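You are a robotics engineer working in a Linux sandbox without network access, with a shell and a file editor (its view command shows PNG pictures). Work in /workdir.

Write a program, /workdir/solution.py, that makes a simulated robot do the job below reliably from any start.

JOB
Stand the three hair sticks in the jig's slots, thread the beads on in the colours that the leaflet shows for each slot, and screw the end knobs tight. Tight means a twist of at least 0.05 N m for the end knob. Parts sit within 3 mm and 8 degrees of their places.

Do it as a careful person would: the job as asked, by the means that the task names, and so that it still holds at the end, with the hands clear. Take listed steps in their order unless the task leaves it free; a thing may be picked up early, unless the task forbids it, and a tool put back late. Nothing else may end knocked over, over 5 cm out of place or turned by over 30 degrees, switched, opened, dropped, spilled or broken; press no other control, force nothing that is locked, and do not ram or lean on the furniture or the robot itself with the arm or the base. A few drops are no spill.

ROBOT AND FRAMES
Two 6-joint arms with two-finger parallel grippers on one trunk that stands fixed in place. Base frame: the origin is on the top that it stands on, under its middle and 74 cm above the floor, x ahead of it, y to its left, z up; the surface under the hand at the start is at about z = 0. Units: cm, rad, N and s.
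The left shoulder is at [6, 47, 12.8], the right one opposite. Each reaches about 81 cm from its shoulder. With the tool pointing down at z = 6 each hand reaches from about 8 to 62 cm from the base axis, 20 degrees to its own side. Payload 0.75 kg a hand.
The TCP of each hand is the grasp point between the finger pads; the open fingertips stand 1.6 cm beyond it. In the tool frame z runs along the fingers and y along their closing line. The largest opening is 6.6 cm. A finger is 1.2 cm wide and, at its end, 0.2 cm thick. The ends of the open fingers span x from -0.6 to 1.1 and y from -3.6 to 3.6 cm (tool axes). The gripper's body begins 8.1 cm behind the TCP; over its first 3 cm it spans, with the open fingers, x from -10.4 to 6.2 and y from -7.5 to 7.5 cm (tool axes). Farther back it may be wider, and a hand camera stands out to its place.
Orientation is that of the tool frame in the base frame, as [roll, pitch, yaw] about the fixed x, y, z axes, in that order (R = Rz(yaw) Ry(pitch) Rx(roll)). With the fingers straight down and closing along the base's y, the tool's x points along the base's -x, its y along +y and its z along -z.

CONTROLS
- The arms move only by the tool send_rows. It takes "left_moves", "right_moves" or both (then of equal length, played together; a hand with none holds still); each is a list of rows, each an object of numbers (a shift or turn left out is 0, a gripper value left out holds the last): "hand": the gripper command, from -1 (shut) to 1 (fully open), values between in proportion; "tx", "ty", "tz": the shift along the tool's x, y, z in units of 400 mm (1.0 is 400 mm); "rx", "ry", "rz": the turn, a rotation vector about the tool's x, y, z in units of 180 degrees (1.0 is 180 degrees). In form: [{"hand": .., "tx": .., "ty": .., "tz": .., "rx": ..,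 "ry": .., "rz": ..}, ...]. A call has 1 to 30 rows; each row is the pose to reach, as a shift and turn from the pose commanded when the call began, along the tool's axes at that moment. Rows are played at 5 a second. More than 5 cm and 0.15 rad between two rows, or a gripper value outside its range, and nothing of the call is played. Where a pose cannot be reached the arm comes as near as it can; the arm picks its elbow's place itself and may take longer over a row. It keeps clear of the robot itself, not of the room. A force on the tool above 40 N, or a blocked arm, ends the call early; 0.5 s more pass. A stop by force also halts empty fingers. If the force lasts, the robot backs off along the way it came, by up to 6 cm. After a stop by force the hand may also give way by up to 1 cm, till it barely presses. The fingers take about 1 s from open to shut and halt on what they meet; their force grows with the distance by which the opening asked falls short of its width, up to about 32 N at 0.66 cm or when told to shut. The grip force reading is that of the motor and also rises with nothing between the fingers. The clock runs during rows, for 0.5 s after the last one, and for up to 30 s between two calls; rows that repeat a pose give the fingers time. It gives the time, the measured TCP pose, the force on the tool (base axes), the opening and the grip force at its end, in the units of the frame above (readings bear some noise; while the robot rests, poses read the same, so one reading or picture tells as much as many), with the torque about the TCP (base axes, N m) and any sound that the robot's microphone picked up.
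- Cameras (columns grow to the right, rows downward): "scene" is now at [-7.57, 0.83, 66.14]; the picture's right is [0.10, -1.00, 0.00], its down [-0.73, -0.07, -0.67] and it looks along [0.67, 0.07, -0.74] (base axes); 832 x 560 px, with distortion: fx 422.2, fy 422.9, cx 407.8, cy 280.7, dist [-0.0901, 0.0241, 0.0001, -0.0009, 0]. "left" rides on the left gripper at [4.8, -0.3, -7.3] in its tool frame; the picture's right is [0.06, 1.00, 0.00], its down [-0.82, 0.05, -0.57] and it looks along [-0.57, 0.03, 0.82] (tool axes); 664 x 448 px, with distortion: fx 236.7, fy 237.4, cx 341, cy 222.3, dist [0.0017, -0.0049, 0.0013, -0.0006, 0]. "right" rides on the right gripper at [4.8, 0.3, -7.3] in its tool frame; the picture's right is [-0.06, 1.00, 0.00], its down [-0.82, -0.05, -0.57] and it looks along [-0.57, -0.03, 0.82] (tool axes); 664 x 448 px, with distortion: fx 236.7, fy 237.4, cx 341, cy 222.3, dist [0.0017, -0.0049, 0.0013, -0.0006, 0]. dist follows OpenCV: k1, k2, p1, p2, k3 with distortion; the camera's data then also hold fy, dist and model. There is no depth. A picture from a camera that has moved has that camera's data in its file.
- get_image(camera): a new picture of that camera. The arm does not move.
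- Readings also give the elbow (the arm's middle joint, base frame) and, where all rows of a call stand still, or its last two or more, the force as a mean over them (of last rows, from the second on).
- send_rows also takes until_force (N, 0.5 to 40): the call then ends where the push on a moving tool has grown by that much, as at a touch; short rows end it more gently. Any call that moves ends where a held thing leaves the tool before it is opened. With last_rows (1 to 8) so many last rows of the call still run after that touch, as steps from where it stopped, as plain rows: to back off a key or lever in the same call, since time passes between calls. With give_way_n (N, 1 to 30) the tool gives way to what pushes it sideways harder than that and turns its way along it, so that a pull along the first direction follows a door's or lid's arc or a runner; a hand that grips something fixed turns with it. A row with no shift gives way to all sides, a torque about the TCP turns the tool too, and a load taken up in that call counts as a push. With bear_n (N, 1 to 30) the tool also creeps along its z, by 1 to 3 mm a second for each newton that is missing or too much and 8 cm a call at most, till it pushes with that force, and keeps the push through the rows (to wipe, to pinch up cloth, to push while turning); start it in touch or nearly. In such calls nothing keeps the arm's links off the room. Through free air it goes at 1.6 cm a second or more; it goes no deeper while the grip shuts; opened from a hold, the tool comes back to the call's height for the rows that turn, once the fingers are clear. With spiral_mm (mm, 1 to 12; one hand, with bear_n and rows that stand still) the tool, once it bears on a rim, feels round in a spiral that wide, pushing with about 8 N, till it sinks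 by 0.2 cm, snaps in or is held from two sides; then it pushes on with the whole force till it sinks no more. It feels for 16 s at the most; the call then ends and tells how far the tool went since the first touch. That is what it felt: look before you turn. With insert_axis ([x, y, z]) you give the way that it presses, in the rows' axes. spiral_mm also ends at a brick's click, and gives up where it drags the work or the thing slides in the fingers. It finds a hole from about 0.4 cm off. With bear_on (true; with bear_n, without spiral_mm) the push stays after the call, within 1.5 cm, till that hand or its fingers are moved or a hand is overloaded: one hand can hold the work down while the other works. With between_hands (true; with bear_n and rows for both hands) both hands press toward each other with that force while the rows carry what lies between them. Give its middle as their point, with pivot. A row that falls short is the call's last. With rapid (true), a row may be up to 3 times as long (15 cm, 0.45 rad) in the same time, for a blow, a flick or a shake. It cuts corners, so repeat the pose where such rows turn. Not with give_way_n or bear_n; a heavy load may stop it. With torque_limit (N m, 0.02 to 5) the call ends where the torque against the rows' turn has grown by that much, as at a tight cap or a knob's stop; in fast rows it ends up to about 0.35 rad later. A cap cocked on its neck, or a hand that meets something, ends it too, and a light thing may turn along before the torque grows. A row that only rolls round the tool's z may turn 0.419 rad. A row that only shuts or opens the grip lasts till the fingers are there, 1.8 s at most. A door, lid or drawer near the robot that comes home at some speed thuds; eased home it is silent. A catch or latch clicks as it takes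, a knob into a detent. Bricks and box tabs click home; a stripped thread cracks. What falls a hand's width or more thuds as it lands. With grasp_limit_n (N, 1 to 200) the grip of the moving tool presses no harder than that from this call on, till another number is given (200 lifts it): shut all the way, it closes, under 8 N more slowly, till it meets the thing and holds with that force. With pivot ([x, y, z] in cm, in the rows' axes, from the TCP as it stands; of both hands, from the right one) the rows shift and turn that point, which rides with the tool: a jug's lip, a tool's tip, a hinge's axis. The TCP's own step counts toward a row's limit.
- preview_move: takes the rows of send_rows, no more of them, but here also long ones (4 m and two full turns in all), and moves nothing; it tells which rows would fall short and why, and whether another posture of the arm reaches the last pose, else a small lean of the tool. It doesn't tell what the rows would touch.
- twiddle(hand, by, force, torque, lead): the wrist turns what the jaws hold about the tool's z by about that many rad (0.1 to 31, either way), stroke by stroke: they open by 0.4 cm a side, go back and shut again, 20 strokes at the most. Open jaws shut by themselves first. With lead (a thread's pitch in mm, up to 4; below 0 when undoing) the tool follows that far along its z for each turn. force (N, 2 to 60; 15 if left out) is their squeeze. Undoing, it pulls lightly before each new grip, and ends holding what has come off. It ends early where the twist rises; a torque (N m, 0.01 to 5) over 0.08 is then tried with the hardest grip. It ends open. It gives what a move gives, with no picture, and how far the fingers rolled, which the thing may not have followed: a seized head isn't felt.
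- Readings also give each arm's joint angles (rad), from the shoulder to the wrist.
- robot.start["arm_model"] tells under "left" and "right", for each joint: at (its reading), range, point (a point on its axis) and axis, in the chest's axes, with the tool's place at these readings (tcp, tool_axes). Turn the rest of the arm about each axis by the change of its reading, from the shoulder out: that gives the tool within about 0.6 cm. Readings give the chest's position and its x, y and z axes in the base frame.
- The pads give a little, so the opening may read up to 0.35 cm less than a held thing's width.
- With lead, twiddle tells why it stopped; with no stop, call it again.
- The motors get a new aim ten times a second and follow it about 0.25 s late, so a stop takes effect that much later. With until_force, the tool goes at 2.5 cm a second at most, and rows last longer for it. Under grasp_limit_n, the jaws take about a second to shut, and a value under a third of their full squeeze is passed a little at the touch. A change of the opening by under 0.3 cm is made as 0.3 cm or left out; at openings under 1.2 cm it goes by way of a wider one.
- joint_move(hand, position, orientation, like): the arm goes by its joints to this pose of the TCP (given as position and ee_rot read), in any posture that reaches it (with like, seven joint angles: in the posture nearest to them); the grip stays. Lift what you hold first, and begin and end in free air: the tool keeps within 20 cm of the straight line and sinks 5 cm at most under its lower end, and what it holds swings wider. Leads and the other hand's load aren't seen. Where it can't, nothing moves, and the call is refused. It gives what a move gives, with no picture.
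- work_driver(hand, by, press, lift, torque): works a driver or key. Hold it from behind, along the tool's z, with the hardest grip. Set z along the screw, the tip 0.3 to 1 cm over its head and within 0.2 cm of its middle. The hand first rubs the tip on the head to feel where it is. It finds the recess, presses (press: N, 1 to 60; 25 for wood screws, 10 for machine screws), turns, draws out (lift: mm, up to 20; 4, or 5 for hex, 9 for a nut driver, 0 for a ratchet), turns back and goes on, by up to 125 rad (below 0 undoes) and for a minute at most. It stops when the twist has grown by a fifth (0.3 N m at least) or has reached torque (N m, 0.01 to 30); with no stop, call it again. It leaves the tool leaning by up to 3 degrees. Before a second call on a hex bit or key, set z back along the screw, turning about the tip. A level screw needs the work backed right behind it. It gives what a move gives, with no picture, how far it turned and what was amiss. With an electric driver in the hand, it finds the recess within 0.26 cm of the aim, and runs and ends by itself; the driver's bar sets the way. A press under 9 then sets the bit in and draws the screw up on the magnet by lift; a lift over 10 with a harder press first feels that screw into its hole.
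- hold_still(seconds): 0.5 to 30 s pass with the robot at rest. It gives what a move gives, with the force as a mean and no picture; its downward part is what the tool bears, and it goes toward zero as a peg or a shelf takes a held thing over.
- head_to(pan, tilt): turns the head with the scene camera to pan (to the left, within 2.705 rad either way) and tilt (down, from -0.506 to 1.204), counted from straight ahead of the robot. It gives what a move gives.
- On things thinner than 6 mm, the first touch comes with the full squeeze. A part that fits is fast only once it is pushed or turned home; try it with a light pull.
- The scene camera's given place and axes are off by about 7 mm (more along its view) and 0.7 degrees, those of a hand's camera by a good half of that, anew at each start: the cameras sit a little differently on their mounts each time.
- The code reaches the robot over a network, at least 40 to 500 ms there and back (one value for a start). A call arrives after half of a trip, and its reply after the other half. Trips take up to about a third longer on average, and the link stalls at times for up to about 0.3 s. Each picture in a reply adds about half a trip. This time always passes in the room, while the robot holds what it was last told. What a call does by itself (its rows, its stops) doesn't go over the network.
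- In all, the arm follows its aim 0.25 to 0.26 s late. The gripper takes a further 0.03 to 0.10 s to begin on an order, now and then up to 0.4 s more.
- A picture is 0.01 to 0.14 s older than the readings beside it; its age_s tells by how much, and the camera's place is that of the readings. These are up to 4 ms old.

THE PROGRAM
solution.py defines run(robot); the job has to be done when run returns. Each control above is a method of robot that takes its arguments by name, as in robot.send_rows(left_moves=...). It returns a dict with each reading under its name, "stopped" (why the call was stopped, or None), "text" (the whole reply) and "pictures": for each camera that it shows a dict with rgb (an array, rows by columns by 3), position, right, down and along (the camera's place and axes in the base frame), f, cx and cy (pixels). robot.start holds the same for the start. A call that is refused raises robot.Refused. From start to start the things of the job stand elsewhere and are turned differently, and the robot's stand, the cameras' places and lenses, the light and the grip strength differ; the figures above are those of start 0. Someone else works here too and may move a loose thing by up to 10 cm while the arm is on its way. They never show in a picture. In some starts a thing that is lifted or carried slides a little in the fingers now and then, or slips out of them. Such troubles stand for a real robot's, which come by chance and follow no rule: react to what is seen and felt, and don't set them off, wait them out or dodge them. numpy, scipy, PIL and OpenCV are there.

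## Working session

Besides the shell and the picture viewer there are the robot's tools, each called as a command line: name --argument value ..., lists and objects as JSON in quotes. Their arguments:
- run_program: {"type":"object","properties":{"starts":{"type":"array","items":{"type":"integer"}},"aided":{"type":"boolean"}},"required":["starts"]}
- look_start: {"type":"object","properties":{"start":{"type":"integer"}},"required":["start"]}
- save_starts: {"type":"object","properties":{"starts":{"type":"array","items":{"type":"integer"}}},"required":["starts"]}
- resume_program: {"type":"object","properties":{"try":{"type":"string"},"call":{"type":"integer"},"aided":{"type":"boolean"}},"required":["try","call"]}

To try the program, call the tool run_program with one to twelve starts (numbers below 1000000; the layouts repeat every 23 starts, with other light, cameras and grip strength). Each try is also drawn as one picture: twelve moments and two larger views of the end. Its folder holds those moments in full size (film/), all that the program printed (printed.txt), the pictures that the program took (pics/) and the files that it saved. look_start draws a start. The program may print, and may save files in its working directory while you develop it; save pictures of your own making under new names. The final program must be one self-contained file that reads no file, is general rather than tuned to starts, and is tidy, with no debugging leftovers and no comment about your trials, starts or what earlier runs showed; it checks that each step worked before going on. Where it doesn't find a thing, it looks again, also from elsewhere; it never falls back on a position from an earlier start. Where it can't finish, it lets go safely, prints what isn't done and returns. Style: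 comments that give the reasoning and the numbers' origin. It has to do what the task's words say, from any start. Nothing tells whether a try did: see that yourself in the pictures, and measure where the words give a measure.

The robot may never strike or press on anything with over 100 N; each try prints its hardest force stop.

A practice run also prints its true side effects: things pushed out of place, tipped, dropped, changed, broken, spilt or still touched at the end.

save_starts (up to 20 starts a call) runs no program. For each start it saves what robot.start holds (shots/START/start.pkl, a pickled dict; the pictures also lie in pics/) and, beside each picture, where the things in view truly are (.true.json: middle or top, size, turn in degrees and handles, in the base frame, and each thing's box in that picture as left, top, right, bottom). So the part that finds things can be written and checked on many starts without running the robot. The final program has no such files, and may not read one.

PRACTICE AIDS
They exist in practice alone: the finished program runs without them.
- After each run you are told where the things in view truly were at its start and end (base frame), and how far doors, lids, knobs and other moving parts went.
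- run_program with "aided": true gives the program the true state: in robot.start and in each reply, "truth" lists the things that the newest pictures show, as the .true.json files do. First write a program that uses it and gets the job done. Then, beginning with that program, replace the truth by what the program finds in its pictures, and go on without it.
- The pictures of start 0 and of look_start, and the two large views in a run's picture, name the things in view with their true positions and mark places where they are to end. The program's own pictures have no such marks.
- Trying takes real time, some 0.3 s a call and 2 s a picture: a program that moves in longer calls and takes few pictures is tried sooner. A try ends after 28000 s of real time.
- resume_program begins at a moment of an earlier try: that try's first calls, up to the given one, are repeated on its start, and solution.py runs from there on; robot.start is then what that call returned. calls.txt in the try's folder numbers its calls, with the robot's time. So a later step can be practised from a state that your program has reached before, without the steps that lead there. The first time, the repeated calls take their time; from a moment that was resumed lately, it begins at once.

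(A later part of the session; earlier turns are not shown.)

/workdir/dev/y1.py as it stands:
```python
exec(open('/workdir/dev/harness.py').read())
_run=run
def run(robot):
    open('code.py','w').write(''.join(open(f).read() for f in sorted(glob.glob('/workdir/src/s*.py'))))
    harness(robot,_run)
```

```bash
cd /workdir; cat src/s9_parts.py
```

```text
# ---------------------------------------------------------------- beads and knobs on the table

LOOKALIKE = {"yellow": "knob", "knob": "yellow"}


def resting(kind, spot, ground, stance, yaw):
    """A part at rest. On its head, a knob has its origin 0.9 above the ground."""
    height = {1: BEAD / 2, 0: SHAPES[kind][1] / 2, -1: 0.9}[stance]
    axes = {1: np.eye(3), 0: np.roll(np.eye(3), 1, 0), -1: FINGERS_DOWN}[stance]
    return Part(kind, flat(*spot[:2], yaw, ground + height) @ pose(axes), ground=ground)


def hue_map(view, kind):
    """How much each pixel of a close view has a kind's colour. Glare may be any kind's.

    Brass and yellow have log(blue / green) under -1, wood in shadow -0.6; log(red / green) is 0.35 and 0.22."""
    tone = tones(view.image)
    hue = likeness(tone, kind)
    if kind in LOOKALIKE:
        redness = (tone[..., 0] - 0.285) * (8 if kind == "knob" else -8)
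        hue = np.clip(-2 * tone[..., 1] - 1.2, 0, 1) * np.clip(0.8 + redness, 0, 1)
    return np.float32(np.maximum(hue, np.clip((view.image.mean(2) - 200) / 60, 0, 0.5)))


def shift_part(view, hues, part, reach):
    """Shifts a part over its ground to where it has edges round it and its colour inside. Returns a score."""
    _, pixels, normals = part.edges()(view, inverse(view.camera) @ part.frame)
    if len(pixels) < 12:
        return 0.0
    shifts, middle = level_shifts(reach, 0.045), view.project(part.place)
    moves, pixels, normals = (view.project(part.place + shifts) - middle)[:, None], pixels[::2], normals[::2]
    change = norm(sample(view.image, pixels + moves + normals) - sample(view.image, pixels + moves - normals))
    colour = sample(hues, middle + 0.68 * (pixels - middle) + moves).mean(1)
    score = (change / (change + 25)).mean(1) * (0.15 + colour) * np.exp(-0.15 * norm(shifts) ** 2)
    part.frame = moved(part.frame, shifts[score.argmax()])
    return score.max()


def fit_part(view, part, slack, reaches):
    """Fits a part that rests on its ground within slack of its pose."""
    spin = 0.15 if part.sides or part.stance == 0 else 0
    return Fit(part.edges(), [(view, view.camera)], part.frame, [slack, slack, 0.09, 0, 0, spin], reaches,
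               pivot=pose(position=part.place))


def merit(view, hues, part):
    """Fits a part and rates the fit: by its edges, and by its colour, which has to end at them.

    Outlines are much the same in any stance, so marks on top count too: a dark hole where none
    should be, and the streaks that its flutes make along a lying knob."""
    fit = fit_part(view, part, 0.1, (3, 2, 1.5))
    if not fit.count:
        return 0.0
    part.frame = fit.frame
    middle, light, top = view.project(part.place), view.image.mean(2), part.place + 0.55 * UP
    outline = solid_edges([part.outline], held=True)(view, inverse(view.camera) @ part.frame)[1] - middle
    inside, outside = (sample(hues, middle + scale * outline).mean() for scale in (0.68, 1.3))
    value = fit.support + 0.25 * inside - 0.4 * outside * (part.kind != "white")        # the plate is white too
    if part.stance == 0 or (part.kind, part.stance) == ("knob", 1):
        hole, face = (np.median(sample(light, view.project(top + ring(radius, 0, 12)))) for radius in (0.1, 0.45))
        value -= 0.3 * np.clip(2 * np.log((face + 8) / (hole + 8)) - 0.5, 0, 1)
    if (part.kind, part.stance) == ("knob", 0):
        patch, axis = top + level_shifts(0.45, 0.06), part.frame[:3, 2]
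        along, across = (np.std(sample(light, view.project(patch + 0.08 * way)) - sample(light, view.project(patch)))
                         for way in (axis, np.cross(UP, axis)))
        value += 0.4 * ((across - along) / (across + along + 1) - 0.2)
    return value


def guesses(view, near):
    """What may rest within 1.4 cm of a listed part: for each kind and stance a merit and the part."""
    maps = {kind: hue_map(view, kind) for kind in SHAPES}
    firsts = [resting(kind, near.place, near.ground, 1, 0) for kind in SHAPES]
    scores, found = [shift_part(view, maps[part.kind], part, 1.4) for part in firsts], {}
    for first, score in zip(firsts, scores):
        kind, hues = first.kind, maps[first.kind]
        if score > 0.6 * max(scores) or kind == near.kind:
            turns = {1: 360 // (first.sides or 360), 0: 180} if kind != "knob" else {1: 1, 0: 360, -1: 1}
            for stance, period in turns.items():
                trials = [resting(kind, first.place, near.ground, stance, yaw) for yaw in np.radians(range(0, period, 20))]
                trials.sort(key=lambda part: -shift_part(view, hues, part, 0.4))
                found[kind, stance] = max(((merit(view, hues, part), part) for part in trials[:5]), key=lambda pair: pair[0])
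    return found


class Stock:
    """Keeps track of the loose parts, and looks for those that are missing."""

    def __init__(self, bench):
        self.bench, self.room, self.parts = bench, bench.room, []
        self.upset = set()                  # the kinds of which one may no longer be on its foot

    def enter(self, part):
        """A doubtful find is listed, but is no obstacle."""
        solid = part.sure or part.score > 0.4 and not part.ground
        self.room.things[part] = (post_points(*part.place[:2], 0.85, 1.5) + part.ground * UP)[:None if solid else 0]
        if part not in self.parts:
            self.parts.append(part)

    def remove(self, part):
        self.parts.remove(part)
        del self.room.things[part]

    def update(self, views, area=WORK_AREA, ground=0.0):
        """Enters what the views show at one level; returns the known parts that they show.

        With the head turned, its camera may put a part 2 cm from where a hand's camera does."""
        seen = []
        for found in find_parts(views, self.room.fixtures(), area, ground):
            def distance(known):
                alike = found.kind in (known.kind, LOOKALIKE.get(known.kind)) and known not in seen and known.score
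                return norm(known.place - found.place) / (2.2 if alike else 1.2)

            if self.room.ground(found.place) == ground:
                part = min(self.parts, key=distance, default=found)
                if distance(part) > 1:
                    part = found
                elif found.score > part.score and part not in seen:
                    part.kind, part.frame, part.score, part.ground, part.sure = found.kind, found.frame, found.score, ground, False
                self.enter(part)
                seen.append(part)
        return seen

    def choose(self, kind, searches):
        """The likeliest part of a kind. The longer the search, the less likely it has to be."""
        def rank(part):
            doubt = 0.45 - 0.04 * part.score if part.kind == LOOKALIKE.get(kind) and not part.sure else 0
            return (part.score if part.kind == kind else min(doubt, 0.7 * part.score)) * 0.7 ** part.failures

        for enough in np.linspace(0.4, 0.05, 15):
            best = max(self.parts, key=rank, default=None)
            if best and rank(best) > enough:
                return best
            view = next(searches, None)
            if view:
                self.update([view])
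                for frame, half in self.room.ledges.values():
                    self.update([view], around(frame[:3, 3], max(half) + 2), half[2])
                note("search", kind, [(part.kind, part.score, part.place) for part in self.parts if part.kind == kind])
        return None

    def identify(self, views, part):
        """Settles what a part is and how it rests, from ever more close views till they leave no doubt.

        A merit counts by what it has over 0.5. Things that are not of the kit stay under 0.78."""
        totals, best, mean = {}, {}, 0.0
        for count, view in enumerate(views, 1):
            for (kind, stance), (value, guess) in guesses(view, part).items():
                value -= 0.0 if stance == 1 else 0.04 if kind in self.upset else 0.2
                value -= 0.0 if kind == part.kind else 0.1 * norm(guess.place - part.place) ** 2 + 0.04
                totals[kind, stance] = totals.get((kind, stance), 0) + max(value - 0.46, 0)
                best[kind, stance] = max(best.get((kind, stance), (-9, None)), (value, guess), key=lambda pair: pair[0])
            first, second = sorted(totals, key=totals.get, reverse=True)[:2]
            mean, (top, guess) = 0.5 + totals[first] / count, best[first]
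            note("  is it", first, mean, second, totals[first] - totals[second], guess.place - part.place, guess.frame[:3, 2])
            if mean < 0.6 or mean > 0.85 and totals[first] - totals[second] > 0.12:
                break
        part.score, part.sure = 0.0, False      # it stays listed, so a false find is not tried again and again
        if mean > 0.72 and top > 0.74:
            part.kind, part.frame, part.score, part.sure = guess.kind, guess.frame, 1.0, True
            for double in [other for other in self.parts if other is not part and norm(other.place - part.place) < 1.2]:
                self.remove(double)
        self.enter(part)
        if mean:
            self.update([view], around(part.place, 7), part.ground)
        return part.sure


class Picker:
    """Picks parts off the table, and moves those that the left hand cannot take upright."""

    def __init__(self, bench, stock):
        self.bench, self.room, self.stock = bench, bench.room, stock
        self.held = None                    # the part in a hand

    @staticmethod
    def grasp(part, yaw, tilt, aside):
        tool = fingertip_grasp(part.place, part.place[2] - part.ground, yaw, tilt)
        # A knob has to sit on the wrist's axis to be turned, and high, to leave the fingers off the beads.
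        return tool @ pose(position=(0.25, 0, -0.15) if part.kind == "knob" and tilt == aside == 0 else (aside, 0, 0))

    def plan(self, arm, part, square, side=0.0):
        """The yaw, tilt and sideways shift that take a part with the most room, or None.

        A square grasp meets the part's sides, as nearly along its hole as can be. Any other serves
        only for a look, or to get the part out of a corner. side turns the yaw that is liked best."""
        count = 24 if not square else (part.sides or 24) if part.stance else 2
        first = heading(part.frame[:, 0 if part.stance else 2])
        liked = heading(part.place - arm.shoulder) + side + 0.7 * (part.failures // 2) * (-1) ** part.failures
        ways = []
        for way in itertools.product(wrap(first + np.arange(count) * 2 * np.pi / count), TILTS,
                                     (0,) if square else (0, 0.35, -0.35)):
            yaw, tilt, aside = way
            if square:
                along = -self.grasp(part, *way)[:3, 2] @ part.frame[:3, 2]
                cost = 2 * np.arccos(np.clip(along if part.kind == "knob" else abs(along), -1, 1))
                cost += 2 * (tilt != 0 and part.stance == 1) + 0.1 * abs(wrap(yaw - liked))
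            else:
                cost = 2 * abs(tilt) + 3 * abs(aside) + (0.8 if side else 0.1) * abs(wrap(yaw - liked))
                cost += abs(np.sin(2 * (yaw - first))) * (part.stance == 0 and not side)
            ways.append((cost, way))
        best = np.inf, None
        for cost, way in sorted(ways):
            path = [arm.solve(back(self.grasp(part, *way), distance)) for distance in (0, 3, 6) if cost < best[0]]
            if path and all(q is not None for q in path):
                gap = self.room.clearance(arm, path[2 * bool(side):], part.width + 1.2, without=self.room.under(part))
                if gap > (0.25 if square else 0.1) and cost + max(1 - gap, 0) < best[0]:
                    best = cost + max(1 - gap, 0), way
        return best[1]

    def way_for(self, part, choices):
        """The arm and the way for a part, and whether that is square. The left arm is preferred."""
        bench = self.bench
        for square, arm in itertools.product(choices, bench.arms):
            way = self.plan(arm, part, square)
            if way and arm not in bench.calibrated:
                self.stock.update(bench.calibrate(arm))
                way = self.plan(arm, part, square)
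            if way:
                return arm, way, square
        return None, None, False

    def close_views(self, arm, part):
        """From 6 cm off and from three sides, as the lamp's glare on a flat top shows from one side only."""
        for side in (0, 1.6, -1.6):
            way = self.plan(arm, part, False, side) or self.plan(arm, part, False, 0.1)
            if way:
                self.bench.travel(arm, back(self.grasp(part, *way), 6), part.width + 1.2)
                yield self.bench.look(arm)

    def pick(self, arm, part, way, square):
        bench, opening, (yaw, tilt, aside) = self.bench, part.width + 1.2, way
        bench.travel(arm, back(self.grasp(part, *way), 5), opening)
        arm.go(back(self.grasp(part, *way), 2.5), speed=1.2)
        view, before = bench.look(arm), part.frame
        hues = hue_map(view, part.kind)
        shift_part(view, hues, part, 0.5)
        value = merit(view, hues, part)
        note("close", part.kind, value, part.place - before[:3, 3])
        if value < 0.5:
            part.frame = before
            raise Trouble(f"the {part.kind} part is no longer in place")
        yaw += square * turn_vector(part.frame @ inverse(before))[2]
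        tool = self.grasp(part, yaw, tilt, aside)
        arm.reach(back(tool, 1.1), 0.2)
        arm.reach(tool, (0.1, 0.2, 0.13), 0.4)
        held = inverse(arm.tool()) @ part.frame
        arm.grip(0, grasp_limit_n=15)
        note("grip", arm.miss(tool), arm.width, arm.squeeze)
        if not (arm.holds(part.width) if square else arm.holds() and arm.width < 2.1):
            arm.grip(opening)
            self.stock.upset.add(part.kind)
            raise Trouble(f"the fingers missed the {part.kind} part")
        if part.kind != "knob" and held[2, 2] > 0:      # a bead is the same either way up
            held = held @ pose(turn([0, np.pi, 0]))
        self.stock.remove(part)
        self.held = Part(part.kind, pose(held[:3, :3], held[:3, 3] * [1, 0, 1]))
        bench.load = [self.held.place]
        arm.go(back(arm.tool(), 3), speed=1.5, free=False)

    def release(self, arm, opening):
        arm.grip(opening)
        self.held, self.bench.load = None, ()

    def sight_held(self, arm, views):
        """Fits the part between the fingers. If it has slid between the views, the last one counts."""
        part = self.held
        for use, slack in ((views, 1), (views[-1:], 1), (views[-1:], 2.5)):
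            fit = Fit(part.edges(True), [(view, arm.mount) for view in use], part.frame,
                      slack * np.array([0.15, 0.04, 0.1, 0.02, 0.06, 0.04]), (10 * slack, 4, 2, 1.5),
                      pivot=pose(position=part.place))
            note("held", fit.support, fit.count, fit.frame[:3, 3], fit.frame[:3, 3] - part.place, fit.frame[:3, 2])
            if fit.support > 0.5:
                part.frame = fit.frame
                return True
        return False

    def setting_down(self, arm, spot, yaw):
        """The tool pose that sets the held part on a spot, on its foot if possible, and the part at rest there.

        Let go within 30 degrees of a stance it rocks into it; it would tip over at about 40."""
        axis = self.held.frame[:3, 2]
        tilt = np.arctan2(-axis[0], -axis[2]) if abs(axis[1]) < 0.4 else 0
        if abs(tilt) > max(TILTS) + 0.55:
            tilt -= np.copysign(np.pi / 2, tilt)
        tool = pointing_down((0, 0, 0), yaw, np.clip(tilt, min(TILTS), max(TILTS)))
        fingertips, frame = np.vstack([finger_corners(arm.width, side)[:2] for side in (-1, 1)]), tool @ self.held.frame
        lowest = min(apply(frame, self.held.outline)[:, 2].min(), apply(tool, fingertips)[:, 2].min())
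        stance = int(frame[2, 2] / 0.8)
        return (moved(tool, np.r_[spot - frame[:2, 3], 0.05 - lowest]),
                resting(self.held.kind, spot, 0.0, stance, heading(frame[:, 0 if stance else 2])))

    def free_place(self, arm):
        """A spot and a yaw for setting the part down, if possible where the left hand can take it best."""
        places = []
        for spot in itertools.islice(self.bench.free_spots(arm, 2.8), 30):
            for yaw in heading(spot - arm.shoulder[:2]) + np.array([0, 0.7, -0.7, 1.6, -1.6, 3.1]):
                tool, part = self.setting_down(arm, spot, yaw)
                path = [arm.solve(back(tool, distance)) for distance in (0, 2.5, 5)]
                if all(q is not None for q in path) and self.room.clearance(arm, path, 3.0, self.bench.load) > 0.8:
                    way = self.plan(self.bench.left, part, True)
                    if way and abs(way[1]) == (0 if part.stance == 1 else max(TILTS)):
                        return spot, yaw
                    places.append((spot, yaw))
        if not places:
            raise Trouble("there is no free spot to set the part down")
        return places[RANDOM.integers(len(places))]

    def put_down(self, arm):
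        bench, held = self.bench, self.held
        for _ in range(4):
            spot, yaw = self.free_place(arm)
            bench.travel(arm, back(self.setting_down(arm, spot, yaw)[0], 5))
            view = bench.look(arm)
            self.sight_held(arm, [view])
            outline = view.project(held.outline * 1.15, inverse(arm.mount) @ held.frame)
            cv2.fillConvexPoly(view.free, cv2.convexHull(np.int32(outline)), 0)
            self.stock.update([view], around(spot, 5))
            if self.room.floor_gap(np.r_[spot, 0]) > 2:
                break
        tool, part = self.setting_down(arm, spot, yaw)
        arm.go(back(tool, 1.2), speed=1.2)
        arm.reach(tool, (0.3, 0.3, 0.15), 0.4)
        note("put", arm.miss(tool), spot, part.stance)
        self.release(arm, arm.width + 1.3)
        part.sure = True
        self.stock.enter(part)
        self.stock.upset.add(part.kind)
        arm.go(back(tool, 5), speed=1.5)

    def fetch(self, kind):
        """Ends with a part of the kind upright in the left hand."""
        bench, stock, searches = self.bench, self.stock, self.bench.searches()
        for _ in range(20):
            part = stock.choose(kind, searches)
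            if part is None:
                continue
            # How it rests is seen only from close by; till then any way to it will do for a look.
            first_arm = self.way_for(part, [False])[0] or bench.left
            note("fetch", kind, part.kind, part.score, part.place, first_arm.side)
            found = stock.identify(self.close_views(first_arm, part), part)
            part.failures += not found or part.kind == kind
            if not found or part.kind != kind:
                continue
            arm, way, square = self.way_for(part, [True, False])
            if way and arm is not first_arm:            # each arm has its own small errors
                way = stock.identify(self.close_views(arm, part), part) and part.kind == kind and self.plan(arm, part, square)
            note("way", arm and arm.side, way, square)
            if way:
                self.pick(arm, part, way, square)
                if arm is bench.left and square and way[1] == 0 and part.stance == 1:
                    return
                self.put_down(arm)
        raise Lost(f"no {kind} part could be taken")
```

```bash
cd /workdir; cat src/s9b_pins.py src/s9z_run.py; cat dev/harness.py
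```

```text
# ---------------------------------------------------------------- beads and knobs on the sticks

BEAD_FLOOR = 10.2       # along a stick, where the lowest bead rests on the collar
STROKE = 2.8            # the last joint turns by 3.05 either way; turning down tightens
KNOB_GRIP = SEAT + BEAD_FLOOR + LAYERS * BEAD + 0.42 + FINGERTIP       # the fingertips stay clear of the beads
PLAY = 0.8              # a pin's lean in its slot (0.4) and the arm's error together


def leant(stick, point):
    """The stick leant about its foot to pass through a point."""
    return pose(swing(stick[:3, 2], point - stick[:3, 3]) @ stick[:3, :3], stick[:3, 3])


def find_topmost(view, part):
    """Shifts the topmost part on a pin on to its outline and its colour. None if it is not there."""
    shifts = level_shifts(PLAY, 0.03)
    moves = (view.project(part.place + shifts) - view.project(part.place))[:, None]
    # A bead's sides mirror the jig and the pin hides the far part of its top.
    facing = heading(inverse(part.frame) @ view.camera[:, 3])
    face = np.vstack([ring(0.52, 0.6, 12, facing)[np.arange(-4, 5)], ring(0.7, 0.4, 12, facing)[np.arange(-3, 4)]])
    colour = likeness(tones(sample(view.image, view.project(apply(part.frame, face)) + moves)), part.kind).mean(1)
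    edges, best, frame = solid_edges([part.outline], spacing=1.5), 0.33, None
    for yaw in np.radians(range(0, 360 // (part.sides or 24), 15)):
        _, pixels, normals = edges(view, inverse(view.camera) @ part.frame @ flat(0, 0, yaw))
        score = contrast(view, pixels + moves, normals).mean(1) * (0.3 + colour) if len(pixels) > 12 else colour * 0
        if score.max() > best:          # without its colour no outline scores above 0.3
            best, frame = score.max(), moved(part.frame, shifts[score.argmax()]) @ flat(0, 0, yaw)
    note("topmost", part.kind, best, None if frame is None else frame[:3, 3] - part.place)
    if frame is None:
        return None
    return Fit(edges, [(view, view.camera)], frame, [0.05, 0.05, 0.05, 0.02, 0.02, 0.1], (2, 1.5)).frame[:3, 3]


def find_tip(view, stick, reach):
    """Where a standing stick's pin ends, and a score to 0.6: its brass is yellower than what is round it."""
    frame, tip = inverse(view.camera) @ stick, apply(stick, (0, 0, STICK_LENGTH))
    _, pixels, normals = solid_edges([BRASS_WORK[0]], spacing=0.5, held=True)(view, frame)
    onward = normals @ unit(view.project(tip) - view.project(tip - UP))
    end, sides, shifts = onward > 0.5, np.abs(onward) < 0.3, level_shifts(reach, 0.02)
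    trials = pixels + (view.project(tip + shifts) - view.project(tip))[:, None]
    yellow = np.float32(np.clip(view.image @ [0.5, 0.5, -1], -40, 80) / 120)
    score = (sample(yellow, trials - 1.3 * normals) - sample(yellow, trials + 1.3 * normals)) @ (
        end / end.sum() + sides / sides.sum()) / 2
    return tip + shifts[score.argmax()], score.max()


class Pins:
    """Threads beads on the standing sticks and screws the knobs on, all with the left hand."""

    def __init__(self, bench, picker, pattern):
        self.bench, self.arm, self.picker = bench, bench.left, picker
        self.kinds = [beads + ["knob"] for beads in pattern]
        self.turned = [0.0, 0.0, 0.0]       # how far each knob was turned on its thread

    def seated(self, slot):
        return self.bench.jig @ flat(0, SLOTS[slot], 0, SEAT)

    def part_on(self, slot, layer):
        """A part in its place. A knob starts 0.4 above the beads and comes down on them in about 38 rad."""
        gap = 0.4 * max(0, 1 - self.turned[slot] / 38) if layer == LAYERS else 0
        return Part(self.kinds[slot][layer], moved(self.seated(slot), (BEAD_FLOOR + BEAD * (layer + 0.5) + gap) * UP))

    def look_down(self, slot):
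        bench, arm, stick = self.bench, self.arm, self.seated(slot)
        bench.travel(arm, pointing_down(apply(stick, (0, 0, STICK_LENGTH + 4.5)), heading(stick[:, 0])), 3.0)
        return bench.look(arm)

    def is_on(self, slot, layer):
        return find_topmost(self.look_down(slot), self.part_on(slot, layer)) is not None

    def over_pin(self, stick, height):
        """The tool pose that holds the part's foot on the pin's line, height above its tip."""
        part = self.picker.held
        level = pointing_down((0, 0, 0), heading(self.bench.jig[:, 0]))[:3, :3]
        rotation = swing(level @ part.frame[:3, 2], stick[:3, 2]) @ level
        return pose(rotation, apply(stick, (0, 0, STICK_LENGTH + height)) - rotation @ apply(part.frame, (0, 0, -0.6)))

    def aim(self, slot, layer):
        """Brings the part just over the pin, which leans a little in its slot. Returns the stick's pose.

        Part and pin are seen in one picture, so the camera's and the arm's errors mostly cancel.
        A blue bead fades into the mat, so the part is first seen against the jig."""
        bench, arm, stick = self.bench, self.arm, self.seated(slot)
        bench.travel(arm, moved(self.over_pin(stick, 4), bench.jig[:3, :3] @ (-8.5, np.copysign(2.9, -SLOTS[slot]), 0)))
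        views = [bench.look(arm)]
        bench.travel(arm, self.over_pin(stick, 4.5))
        arm.reach(self.over_pin(stick, 4), 0.2)
        views.append(bench.look(arm))
        if not self.picker.sight_held(arm, views):
            raise Trouble("the part was not made out in the hand")
        # From the third bead on the tip is seen against the bead below, and a yellow one hides it.
        # That bead sits within 0.15 of the pin's line, though.
        below = find_topmost(views[-1], self.part_on(slot, layer - 1)) if layer > 1 else None
        if below is None:
            tip, score = find_tip(views[-1], stick, PLAY)
            if score < 0.15 or layer > 2:
                raise Trouble(f"the pin in slot {slot + 1} was not made out")
        else:
            tip, score = find_tip(views[-1], leant(stick, below), 0.15)
            if score < 0.2:
                tip = apply(leant(stick, below), (0, 0, STICK_LENGTH))
        note("pin", score, apply(inverse(stick), tip))
        stick = leant(stick, tip)
        arm.go(self.over_pin(stick, 1.5), speed=0.6)
        arm.reach(self.over_pin(stick, 0.45), (0.06, 0.06, 0.2), 0.4)
        return stick

    def thread(self, slot, layer):
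        """Slides the held bead down to just over its seat and lets go.

        If the bead is held up on the way, the soft arm lags its command."""
        bench, arm = self.bench, self.arm
        stick = self.aim(slot, layer)
        for height in [-0.55, -0.9] + [-1.4 - BEAD * k for k in range(LAYERS - layer)]:
            arm.go(self.over_pin(stick, height), speed=0.4, free=False)
            note("  down", height, arm.miss(self.over_pin(stick, height)))
            if arm.miss(self.over_pin(stick, height))[2] < (-0.35 if height > -2 else -0.6):
                raise Trouble("the bead did not slide down the pin")
        clear = self.over_pin(stick, 2.9)
        self.picker.release(arm, 2.8)
        arm.go(clear, speed=1.5)
        bench.room.things["stood", slot] = stick_points(stick[:3, 3], 0.8, 16.7)

    def check_caught(self, slot):
        """Lifts the knob by a bead's height and back. If it is on the thread, the beads stay put in the picture.

        Only a clear no counts, for drawing away a knob that has caught would pull the stick out."""
        bench, arm = self.bench, self.arm
        before, rest = bench.look(arm), arm.tool()
        arm.go(moved(rest, BEAD * UP), speed=0.4, free=False)
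        after = bench.look(arm)
        stick = leant(self.seated(slot), apply(rest, self.picker.held.place))
        facing = heading(inverse(stick) @ before.camera[:, 3])
        wall = apply(stick, np.vstack([ring(0.75, z, 16, facing)[[-1, 0, 1]] for z in np.arange(9.5, 14.6, 0.1)]))
        colours = sample(before.image, before.project(wall))
        risen, stayed = (norm(sample(after.image, view.project(wall)) - colours).mean() for view in (before, after))
        note("follow", risen, stayed)
        if stayed < risen / 2:
            raise Trouble("the knob did not catch the thread")
        arm.go(rest, speed=0.4, free=False)

    def start_knob(self, slot):
        """Presses the knob on the thread and turns it for one stroke."""
        arm = self.arm
        stick = self.aim(slot, LAYERS)
        arm.grip(0, grasp_limit_n=200)
        arm.go(self.over_pin(stick, -0.45), speed=0.25, free=False)
        start = arm.q[5]
        note("pressed", arm.miss(self.over_pin(stick, -0.45)), arm.reply["left_force"])
        arm.roll(-STROKE, 0.25, torque_limit=0.05)
        arm.relax()
        self.check_caught(slot)
        self.turned[slot] = start - arm.q[5]
        self.picker.release(arm, 3.2)

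    def take_knob(self, slot, raised):
        """Shuts the fingers on a knob that is on its pin, with the wrist turned back for a stroke."""
        bench, arm, knob = self.bench, self.arm, self.part_on(slot, LAYERS)
        level = KNOB_GRIP + raised
        if norm(arm.tool()[:3, 3] - knob.place) > 2:
            bench.travel(arm, pointing_down(knob.place + 4.5 * UP), 3.2)
            arm.go(pointing_down(np.r_[knob.place[:2], level]), speed=0.8)
        arm.grip(3.2)
        arm.roll(STROKE, 0.4)
        place = find_topmost(bench.look(arm), knob)
        if place is None:
            raise Trouble("the knob was not made out on its pin")
        tool = pointing_down(np.r_[place[:2], level], heading(arm.tool()[:, 1]) - np.pi / 2)
        arm.reach(tool @ pose(position=(-0.05, 0, 0)), (0.08, 0.15, 0.12), 0.3)
        arm.grip(0, grasp_limit_n=200)
        note("regrip", arm.miss(tool), arm.width, arm.squeeze)
        arm.relax()

    def tighten(self, slot):
        """Strokes till the twist rises, then slow turns well past the 0.05 N m asked.

        The fingers slip at about 0.13 N m, so they stop at 0.09."""
        arm, raised = self.arm, 0.0
        self.bench.room.things["stood", slot] = stick_points(self.seated(slot)[:3, 3], 0.8, 18.1)
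        try:
            for _ in range(16):
                self.take_knob(slot, raised)
                if not arm.holds(1.27):     # wider than a squeezed knob: the fingers are on the top bead
                    raised += 0.15 * (arm.width > 1)
                    continue
                start = arm.q[5]
                free = arm.roll(1 - STROKE, 0.22, torque_limit=0.04) and arm.roll(-STROKE, 0.1, torque_limit=0.04)
                self.turned[slot] += start - arm.q[5]
                note("stroke", free, self.turned[slot], arm.width, arm.reply["left_ft_torque"][2])
                if not free and arm.q[5] > 1 - STROKE and self.snug():
                    return
        finally:
            arm.grip(3.2)
        raise Trouble("the knob did not come tight")

    def snug(self):
        """Tight means that the twist twice ends a slow turn, and at the same angle."""
        arm, ends = self.arm, []
        for _ in range(2):
            arm.roll(min(arm.command[5] + 0.25, 2.95), 0.1)
            if arm.roll(max(arm.command[5] - 1.2, -2.95), 0.05, torque_limit=0.09):
                note("snug: no stop", arm.q[5], arm.reply["left_ft_torque"][2])
                return False
            ends.append(arm.q[5])
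            note("snug", arm.q[5], arm.width, arm.reply["left_ft_torque"][2])
        arm.roll(min(arm.command[5] + 0.22, 2.95), 0.1)       # back to the middle of the blade's play in its slot
        return abs(ends[0] - ends[1]) < 0.3 and arm.holds(1.27)

    def straighten(self, slot):
        """Leaning in its slot a stick would put its knob up to 0.5 off its place; 0.3 is allowed."""
        bench, arm, knob, extra = self.bench, self.arm, self.part_on(slot, LAYERS), np.zeros(3)
        for attempt in range(5):
            view = self.look_down(slot)
            place = find_topmost(view, knob)
            if place is None:
                raise Trouble("the knob is not on its pin")
            lean = (apply(bench.drift(view), place) - knob.place) * [1, 1, 0]
            note("lean", slot, lean, place - knob.place)
            if norm(lean) < 0.15 + 0.025 * attempt:
                return
            if attempt:                     # what is left after a push is the hand's own error
                extra = np.clip(extra + 0.7 * lean, -0.25, 0.25)
            tool = pointing_down(np.r_[place[:2], KNOB_GRIP], heading(bench.jig[:, 0]))
            arm.go(back(tool, 1), speed=1)
            arm.reach(tool, 0.1, 0.4)
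            arm.grip(0, grasp_limit_n=8)
            # The fingers centre the knob between them, but along their faces it stays as it was taken.
            upright = moved(tool, -lean - extra) @ pose(position=(arm.miss(tool)[0], 0, 0))
            arm.reach(upright, (0.04, 0.04, 0.2), 0.3)
            note("upright", arm.miss(upright), arm.width)
            arm.grip(3.0)
        print(f"The stick in slot {slot + 1} may still lean in its slot.")


# ---------------------------------------------------------------- the job

class Job:
    def __init__(self, robot):
        self.robot, self.bench = robot, Bench(robot)
        self.sticks, self.stock = Sticks(self.bench), Stock(self.bench)
        self.rescue, self.picker, self.pins = Rescue(self.sticks), Picker(self.bench, self.stock), None
        # The leaflet's order: all sticks, then the beads layer by layer, then the knobs.
        self.to_do = ([("find the kit and read the leaflet", self.survey, ())]
                      + [(f"stand a stick in slot {slot + 1}", self.stand, (slot,)) for slot in (2, 1, 0)]
                      + [(f"thread bead {layer + 1} in slot {slot + 1}", self.thread, (slot, layer))
                         for layer in range(LAYERS) for slot in range(3)]
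                      + [(f"screw the knob tight in slot {slot + 1}", self.screw, (slot,)) for slot in range(3)]
                      + [(f"set the stick in slot {slot + 1} upright", self.straighten, (slot,)) for slot in range(3)])

    def survey(self, attempt):
        bench = self.bench
        scene = bench.prepare()
        if not self.sticks.find(scene):
            raise Trouble("the rack was not found")
        self.stock.update([scene] + bench.calibrate(bench.left))
        note("stock", [(part.kind, part.score, part.place[:2].round()) for part in self.stock.parts])
        self.pins = Pins(bench, self.picker, read_leaflet(bench))

    def stand(self, attempt, slot):
        """A stick that has left the fingers is in its slot, or back in its hole, or has fallen.

        One that has failed twice in the same grasp goes back to the rack, to be taken afresh."""
        sticks = self.sticks
        if sticks.held is None and attempt and sticks.is_standing(slot):
            return
        ready = sticks.pick(slot) if sticks.held is None else sticks.held[2, 2] < -0.9 and attempt % 2
        if not ready:
            self.rescue.to_rack()
            if not sticks.pick(slot):
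                raise Trouble("the stick did not stay in the rack")
        elif attempt:
            sticks.measure()                # it may have slid in the fingers
        sticks.stand(slot)
        if not sticks.is_standing(slot):
            raise Trouble("the stick does not stand in its slot")

    def supply(self, attempt, kind):
        """A part that has failed twice is set down and taken afresh."""
        for arm in self.bench.arms:
            if self.picker.held and arm.holds() and (attempt % 2 == 0 or arm is self.bench.right
                                                     or self.picker.held.frame[2, 2] > -0.93):
                self.picker.put_down(arm)
        if attempt:
            self.stock.upset.add(kind)
        if not self.picker.held:
            self.picker.fetch(kind)

    def thread(self, attempt, slot, layer):
        if attempt and not self.picker.held and self.pins.is_on(slot, layer):
            return
        self.supply(attempt, self.pins.kinds[slot][layer])
        self.pins.thread(slot, layer)
        if not self.pins.is_on(slot, layer):
            raise Trouble("the bead is not on the stick")

    def screw(self, attempt, slot):
        if not (attempt and not self.picker.held and self.pins.is_on(slot, LAYERS)):
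            self.supply(attempt, "knob")
            self.pins.start_knob(slot)
        self.pins.tighten(slot)
        self.draw_back()

    def straighten(self, attempt, slot):
        self.pins.straighten(slot)

    def draw_back(self):
        """Straight up is clear everywhere, also with a bead on its pin or a stick in its slot."""
        bench = self.bench
        if not any(arm.holds() for arm in bench.arms):
            self.picker.held = self.sticks.held = None
            bench.load = ()
        for arm in bench.arms:
            height = arm.tool()[2, 3]
            if height < 21.5:
                arm.follow(bench.room.lift(arm, arm.q, 22 if height > 9 else height + 5), speed=1.5, free=False)

    def work(self):
        while self.to_do:
            what, step, arguments = self.to_do[0]
            note("==", what, self.bench.left.reply["time_s"], checkpoint(self))
            for attempt in range(7):
                try:
                    step(attempt, *arguments)
                    break
                except Lost:
                    raise
                except (Trouble, self.robot.Refused) as trouble:
                    print(f"While trying to {what}: {trouble}.")
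                    note("TROUBLE", trouble)
                    self.draw_back()
            else:
                return
            self.to_do.pop(0)

    def finish(self):
        """Whatever is still in a hand goes back to the rack or the table."""
        self.draw_back()
        if self.sticks.held is not None:
            self.rescue.to_rack()
        for arm in self.bench.arms:
            if self.picker.held and arm.holds():
                self.picker.put_down(arm)
        for arm in self.bench.arms:
            self.bench.park(arm)


def run(robot):
    job = Job(robot)
    for stage in (job.work, job.finish):
        try:
            stage()
        except (Trouble, robot.Refused) as trouble:
            print(f"Gave up: {trouble}.")
    print("Not done: " + "; ".join(what for what, _, _ in job.to_do) if job.to_do else "The job is done.")
exec(open('/workdir/dev/lib.py').read())
import os,time,traceback,copy
LOG=[]; T0=time.time(); QUIET=False
def fmt(w):
    if isinstance(w,(float,np.floating)): return '%.2f'%w
    if isinstance(w,(list,tuple)): return '['+' '.join(fmt(x) for x in w)+']'
    return str(w)
def note(*words):
    line='%d| '%len(LOG)+' '.join(fmt(w) for w in words)
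    if QUIET is not None:
        with open(NOTES,'a') as f: f.write(line+'\n')
    else: print(line)
NOTES='notes.txt'
def strip(r):
    r=dict(r)
    if 'pictures' in r: r['pictures']={k:{a:b for a,b in p.items() if a!='rgb'} for k,p in r['pictures'].items()}
    return r
def load_log(run):
    start,log=pickle.load(open(f'/workdir/runs/{run}/log.pkl','rb')); return start,log
class Done(BaseException): pass
class Tape:
    """Replays the first calls of an earlier run, then goes live; logs everything."""
    def __init__(s,robot,run=None,upto=10**9):
        s.robot=robot; s.old=[]; s.truth=[]
        if run: s.start,s.old=load_log(run); s.old=s.old[:upto]
        else: s.start=robot.start
        s.Refused=getattr(robot,'Refused',KeyError)
    def __getattr__(s,name):
        def call(**kw):
            if len(LOG)<len(s.old):
                n,k,r,jpg=s.old[len(LOG)]
                if n!=name: print('REPLAY MISMATCH',len(LOG),n,name); raise Done()
                LOG.append((n,k,r,jpg)); r=copy.deepcopy(r)
                for c,f in jpg.items(): r['pictures'][c]['rgb']=cv2.imdecode(f,1)
            else:
                if s.robot is None: raise Done()
                r=getattr(s.robot,name)(**kw)
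                LOG.append((name,kw,strip(r),{c:cv2.imencode('.png',np.asarray(p['rgb']),[cv2.IMWRITE_PNG_COMPRESSION,1])[1] for c,p in r.get('pictures',{}).items()}))
                if r.get('stopped'): note('STOPPED',name,r['stopped'])
            if r.get('truth'): s.truth=r['truth']
            return r
        return call
def near_truth(tape,p,word=''):
    c=[t for t in tape.truth if word in t['name']]
    if not c: return None
    t=min(c,key=lambda t:norm(np.subtract(t['centre'],p))); return t['name'],t['centre'],t['yaw'],t['tilt'],t['foot_top_z']
def harness(robot,main,run=None,upto=10**9):
    tape=Tape(robot,run,upto)
    try: main(tape)
    except Done: pass
    except Exception: print(traceback.format_exc()[-900:])
    finally:
        if robot is not None: pickle.dump((tape.start,LOG),open('log.pkl','wb')); print('calls',len(LOG),'cpu',round(time.process_time()))
import io
class _P(pickle.Pickler):
    def persistent_id(s,o):
        if isinstance(o,Tape): return 'TAPE'
        if isinstance(o,type) and globals().get(o.__name__) is o: return o.__name__
class _U(pickle.Unpickler):
    def persistent_load(s,n): return s.tape if n=='TAPE' else globals()[n]
BASE=[0]
def checkpoint(obj,folder='.'):
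    n=BASE[0]+len(LOG)
    with open(f'{folder}/cp{n}.pkl','wb') as f: _P(f).dump(obj)
    return n
def restore(tape,run,n):
    u=_U(open(f'/workdir/runs/{run}/cp{n}.pkl','rb')); u.tape=tape; BASE[0]=n
    return u.load()
def views_of(run):
    """(index, camera, picture dict with rgb) of a logged run"""
    for i,(n,k,r,jpg) in enumerate(load_log(run)[1]):
        for c,f in jpg.items(): yield i,c,dict(r['pictures'][c],rgb=cv2.imdecode(f,1))
```

```bash
cd /workdir; cp dev/y1.py solution.py; cp -r src hist/src_$(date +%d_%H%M); ls hist | tail -3
```

```text
022.py
src_29_0915
```

run_program --starts '[23,24,27,30]' --aided true

```text
start 23: the program ran to its end; ended at 855 s after 619 calls; force stops 0; side effects: none; picture: runs/032_start23/film.png
truly, at the start (base frame, cm): hair stick middle [29.3, 40.2, 8.6], turned -66.0 degrees; green bead middle [36.2, 2.2, 0.6], turned 155.0 degrees; white bead middle [45.8, 31.3, 0.6], turned -161.0 degrees; pink bead middle [44.6, -0.5, 0.6], turned -46.0 degrees; white bead middle [45.9, 35.8, 0.6], turned 124.0 degrees; hair stick middle [33.8, 40.5, 8.6], turned -131.0 degrees; blue bead middle [25.3, 8.1, 0.6], turned -64.0 degrees; yellow bead middle [39.9, -8.3, 0.6], turned -71.0 degrees; blue bead middle [32.2, 32.1, 0.6], turned 19.0 degrees; white bead middle [48.4, -10.3, 0.6], turned -110.0 degrees; hair stick middle [38.8, 40.6, 8.6], turned -21.0 degrees; pink bead middle [44.8, 40.0, 0.6], turned 142.0 degrees; green bead middle [40.5, 14.0, 0.6], turned -53.0 degrees; yellow bead middle [41.8, 9.2, 0.6], turned 57.0 degrees; pink bead middle [28.4, -2.7, 0.6], turned -164.0 degrees; end knob middle [31.8, -1.7, 0.7], turned -160.0 degrees
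truly, at the end (base frame, cm): hair stick middle [32.9, 11.3, 9.0], turned -90.0 degrees; green bead middle [33.0, 22.8, 12.0], turned -180.0 degrees; white bead middle [33.0, 22.8, 15.6], turned -12.0 degrees; pink bead middle [32.8, 11.3, 12.0], turned 94.0 degrees; white bead middle [33.0, 22.8, 13.2], turned -85.0 degrees; hair stick middle [32.9, 17.0, 9.0], turned -91.0 degrees; blue bead middle [32.7, 17.0, 14.4], turned -1.0 degrees; yellow bead middle [32.7, 11.4, 14.4], turned 34.0 degrees; blue bead middle [32.8, 17.0, 12.0], turned 63.0 degrees; white bead middle [48.4, -10.3, 0.6], turned -110.0 degrees; hair stick middle [33.0, 22.8, 9.0], turned 86.0 degrees; pink bead middle [32.9, 22.8, 14.4], turned 124.0 degrees; green bead middle [32.7, 11.4, 13.2], turned 1.0 degrees; yellow bead middle [32.8, 17.0, 13.2], turned 103.0 degrees; pink bead middle [28.4, -2.7, 0.6], turned -164.0 degrees; end knob middle [31.8, -1.7, 0.7], turned -160.0 degrees
While trying to thread bead 3 in slot 2: the blue part is no longer in place.
  ret = _var(a, axis=axis, dtype=dtype, out=out, ddof=ddof,
  arrmean = um.true_divide(arrmean, div, out=arrmean,
  ret = ret.dtype.type(ret / rcount)
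While trying to thread bead 4 in slot 2: the right camera did not find the jig.
While trying to thread bead 4 in slot 2: the right camera did not find the jig.
While trying to thread bead 4 in slot 2: the right camera did not find the jig.
While trying to thread bead 4 in slot 2: the right camera did not find the jig.
While trying to thread bead 4 in slot 2: the right camera did not find the jig.
While trying to thread bead 4 in slot 2: the right camera did not find the jig.
While trying to thread bead 4 in slot 2: the right camera did not find the jig.
Not done: thread bead 4 in slot 2; thread bead 4 in slot 3; screw the knob tight in slot 1; screw the knob tight in slot 2; screw the knob tight in slot 3; set the stick in slot 1 upright; set the stick in slot 2 upright; set the stick in slot 3 upright
calls 619 cpu 54

start 24: the program ran to its end; ended at 1402 s after 919 calls; force stops 0; side effects: none; picture: runs/032_start24/film.png
truly, at the start (base frame, cm): hair stick middle [28.7, 40.4, 8.6], turned -67.0 degrees; green bead middle [29.7, -8.6, 0.6], turned 159.0 degrees; white bead middle [34.3, 33.4, 0.6], turned 71.0 degrees; pink bead middle [26.9, -4.0, 0.6], turned 169.0 degrees; white bead middle [45.5, 40.6, 0.6], turned -119.0 degrees; hair stick middle [33.2, 40.6, 8.6], turned -132.0 degrees; blue bead middle [24.1, 16.4, 0.6], turned -117.0 degrees; yellow bead middle [38.5, -1.7, 0.6], turned 146.0 degrees; blue bead middle [24.1, 27.7, 0.6], turned 27.0 degrees; white bead middle [33.8, -7.1, 0.6], turned -178.0 degrees; hair stick middle [38.1, 40.5, 8.6], turned -22.0 degrees; pink bead middle [34.3, 47.1, 0.6], turned -3.0 degrees; green bead middle [43.4, 13.1, 0.6], turned -30.0 degrees; yellow bead middle [13.8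, 35.1, 0.6], turned 158.0 degrees; pink bead middle [18.9, 29.5, 0.6], turned 41.0 degrees; end knob middle [46.6, 8.8, 0.7], turned -61.0 degrees
truly, at the end (base frame, cm): hair stick middle [33.0, 11.2, 9.0], turned -90.0 degrees; green bead middle [33.1, 22.8, 12.0], turned 175.0 degrees; white bead middle [33.1, 22.7, 15.6], turned 91.0 degrees; pink bead middle [33.0, 11.1, 12.0], turned -134.0 degrees; white bead middle [33.1, 22.8, 13.2], turned -132.0 degrees; hair stick middle [33.1, 17.1, 9.0], turned -90.0 degrees; blue bead middle [33.2, 17.1, 12.0], turned 59.0 degrees; yellow bead middle [33.1, 11.1, 14.4], turned -56.0 degrees; blue bead middle [33.2, 17.1, 14.4], turned 62.0 degrees; white bead middle [33.2, 17.1, 15.6], turned -18.0 degrees; hair stick middle [33.0, 22.8, 9.0], turned -92.0 degrees; pink bead middle [33.1, 11.1, 15.6], turned -8.0 degrees; green bead middle [33.0, 11.2, 13.2], turned 88.0 degrees; yellow bead middle [33.2, 17.1, 13.2], turned -146.0 degrees; pink bead middle [33.1, 22.7, 14.4], turned 89.0 degrees; end knob middle [33.1, 22.8, 16.9], turned 77.0 degrees
The job is done.
calls 919 cpu 38

start 27: the program ran to its end; ended at 1532 s after 959 calls; force stops 0; side effects: none; picture: runs/032_start27/film.png
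truly, at the start (base frame, cm): hair stick middle [28.9, 39.6, 8.6], turned -68.0 degrees; green bead middle [42.5, 13.0, 0.6], turned -93.0 degrees; white bead middle [24.9, 8.4, 0.6], turned -78.0 degrees; pink bead middle [28.9, -2.2, 0.6], turned 28.0 degrees; white bead middle [42.7, 18.6, 0.6], turned 171.0 degrees; hair stick middle [33.5, 39.8, 8.6], turned -133.0 degrees; blue bead middle [41.0, 9.3, 0.6], turned -76.0 degrees; yellow bead middle [24.5, -7.2, 0.6], turned 152.0 degrees; blue bead middle [25.5, 32.4, 0.6], turned -150.0 degrees; white bead middle [37.9, 1.8, 0.6], turned -89.0 degrees; hair stick middle [38.4, 39.7, 8.6], turned -23.0 degrees; pink bead middle [34.8, 29.8, 0.6], turned 17.0 degrees; green bead middle [19.0, -0.7, 0.6], turned 71.0 degrees; yellow bead middle [26.0, 47.3, 0.6], turned 129.0 degrees; pink bead middle [40.2, 25.4, 0.6], turned 153.0 degrees; end knob middle [43.5, 3.1, 0.7], turned -98.0 degrees
truly, at the end (base frame, cm): hair stick middle [32.9, 11.2, 9.0], turned -90.0 degrees; green bead middle [32.9, 22.7, 12.0], turned -13.0 degrees; white bead middle [33.1, 16.8, 15.6], turned -55.0 degrees; pink bead middle [32.9, 11.1, 15.6], turned 70.0 degrees; white bead middle [32.9, 22.7, 13.2], turned -115.0 degrees; hair stick middle [33.0, 16.9, 9.0], turned -91.0 degrees; blue bead middle [33.1, 16.8, 14.4], turned -102.0 degrees; yellow bead middle [33.1, 16.8, 13.2], turned 118.0 degrees; blue bead middle [33.0, 16.9, 12.0], turned -101.0 degrees; white bead middle [32.9, 22.6, 15.6], turned -28.0 degrees; hair stick middle [32.9, 22.7, 9.0], turned -91.0 degrees; pink bead middle [32.9, 22.7, 14.4], turned -40.0 degrees; green bead middle [32.9, 11.1, 13.2], turned -180.0 degrees; yellow bead middle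 [32.9, 11.1, 14.4], turned 125.0 degrees; pink bead middle [32.9, 11.1, 12.0], turned -12.0 degrees; end knob middle [32.8, 11.1, 16.9], turned -153.0 degrees
The job is done.
calls 959 cpu 39

start 30: the program ran to its end; ended at 1532 s after 867 calls; force stops 0; side effects: none; picture: runs/032_start30/film.png
truly, at the start (base frame, cm): hair stick middle [30.0, 47.0, 8.6], turned -73.0 degrees; green bead middle [40.9, 22.6, 0.6], turned 91.0 degrees; white bead middle [22.0, 38.8, 0.6], turned 55.0 degrees; pink bead middle [23.8, 8.6, 0.6], turned -112.0 degrees; white bead middle [22.4, 15.7, 0.6], turned -63.0 degrees; hair stick middle [34.6, 46.7, 8.6], turned -138.0 degrees; blue bead middle [21.3, 21.8, 0.6], turned 173.0 degrees; yellow bead middle [14.0, 5.8, 0.6], turned 133.0 degrees; blue bead middle [40.9, 9.9, 0.6], turned 145.0 degrees; white bead middle [43.3, 3.8, 0.6], turned -92.0 degrees; hair stick middle [39.4, 46.1, 8.6], turned -28.0 degrees; pink bead middle [47.4, 47.9, 0.6], turned 123.0 degrees; green bead middle [20.1, 31.7, 0.6], turned -44.0 degrees; yellow bead middle [44.7, 10.6, 0.6], turned 103.0 degrees; pink bead middle [12.4, 11.2, 0.6], turned -15.0 degrees; end knob middle [45.7, 15.0, 0.7], turned -102.0 degrees
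truly, at the end (base frame, cm): hair stick middle [33.0, 16.3, 9.0], turned -89.0 degrees; green bead middle [32.9, 16.3, 13.2], turned 91.0 degrees; white bead middle [32.7, 22.0, 15.6], turned 70.0 degrees; pink bead middle [32.9, 16.3, 12.0], turned -53.0 degrees; white bead middle [32.8, 27.7, 15.6], turned 15.0 degrees; hair stick middle [32.9, 22.0, 9.0], turned -90.0 degrees; blue bead middle [32.9, 22.0, 12.0], turned -126.0 degrees; yellow bead middle [32.9, 16.3, 14.4], turned -152.0 degrees; blue bead middle [32.8, 22.0, 14.4], turned 171.0 degrees; white bead middle [32.9, 27.7, 13.2], turned 9.0 degrees; hair stick middle [32.9, 27.8, 9.0], turned -90.0 degrees; pink bead middle [32.8, 27.7, 14.4], turned 126.0 degrees; green bead middle [32.9, 27.7, 12.0], turned 2.0 degrees; yellow bead middle [32.8, 22.0, 13.2], turned -130.0 degrees; pink bead middle [32.9, 16.3, 15.6], turned 52.0 degrees; end knob middle [32.7, 27.8, 16.9], turned -23.0 degrees
While trying to thread bead 1 in slot 1: the green part is no longer in place.
While trying to thread bead 4 in slot 3: the bead did not slide down the pin.
The job is done.
calls 867 cpu 34
```

```bash
cd /workdir; grep -n -E "calibrated|TROUBLE|fetch white|way " runs/032_start23/notes.txt | tail -40 | cut -c1-200; cat dev/g8.py; tail -30 runs/032_start23/calls.txt | cut -c1-150
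```

```text
3:22| calibrated 7 7 [-0.14  0.3  -0.62  0.79  1.14 -2.31] [-0.82  0.46  0.  ] 0.68
46:225| way left [-0.46 0 0] True
61:251| way left [-0.73 0 0] True
76:277| way left [-0.79 0.30 0] True
83:293| way left [-1.05 0 0] True
96:318| fetch white white 0.79 [44.8 36.   0.6] left
98:321| way left [-2.62 0 0] True
112:347| way left [-0.79 0 0] True
126:373| way left [0.64 -0.15 0] True
133:388| way left [-0.66 0 0] True
147:415| way left [0.26 0 0] True
161:439| way left [3.03 0 0] True
163:443| TROUBLE the blue part is no longer in place
169:451| way left [-1.23 0 0] True
185:475| way left [-0.26 0.45 0] True
192:490| way left [-1.05 0 0] True
204:512| fetch white white 0.86 [44.81 31.53  0.6 ] left
206:514| way left [-2.62 0 0] True
221:545| calibrated 0 0 [0. 0. 0. 0. 0. 0.] [0. 0. 0.] nan
222:545| TROUBLE the right camera did not find the jig
228:557| calibrated 0 0 [0. 0. 0. 0. 0. 0.] [0. 0. 0.] nan
229:557| TROUBLE the right camera did not find the jig
235:569| calibrated 0 0 [0. 0. 0. 0. 0. 0.] [0. 0. 0.] nan
236:569| TROUBLE the right camera did not find the jig
242:581| calibrated 0 0 [0. 0. 0. 0. 0. 0.] [0. 0. 0.] nan
243:581| TROUBLE the right camera did not find the jig
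249:593| calibrated 0 0 [0. 0. 0. 0. 0. 0.] [0. 0. 0.] nan
250:593| TROUBLE the right camera did not find the jig
256:605| calibrated 0 0 [0. 0. 0. 0. 0. 0.] [0. 0. 0.] nan
257:605| TROUBLE the right camera did not find the jig
263:617| calibrated 0 0 [0. 0. 0. 0. 0. 0.] [0. 0. 0.] nan
264:617| TROUBLE the right camera did not find the jig
# pictures of the given calls
exec(open('/workdir/dev/harness.py').read())
ims=[]; box=eval(sys.argv[3]); s=float(sys.argv[4]); want=eval(sys.argv[2])
L=load_log(sys.argv[1])[1]
for i,(n,k,r,jpg) in enumerate(L):
    if i+1 in want:
        for c,f in jpg.items(): ims.append(draw(View(dict(r['pictures'][c],rgb=cv2.imdecode(f,1))),[],s,box,text=str(i+1)))
sheet(ims,int(sys.argv[5]))
590 805.4 s head_to
591 805.4 s get_image
592 810.2 s send_rows
593 810.2 s get_image
594 812.7 s send_rows
595 814.2 s send_rows
596 814.2 s get_image
597 818.0 s send_rows
598 819.6 s head_to
599 819.6 s get_image
600 821.8 s head_to
601 821.8 s get_image
602 824.4 s head_to
603 824.5 s get_image
604 829.2 s send_rows
605 829.2 s get_image
606 831.7 s send_rows
607 833.1 s send_rows
608 833.1 s get_image
609 837.0 s send_rows
610 838.5 s head_to
611 838.6 s get_image
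612 840.7 s head_to
613 840.7 s get_image
614 843.3 s head_to
615 843.4 s get_image
616 848.1 s send_rows
617 848.1 s get_image
618 850.6 s send_rows
619 854.6 s send_rows
```

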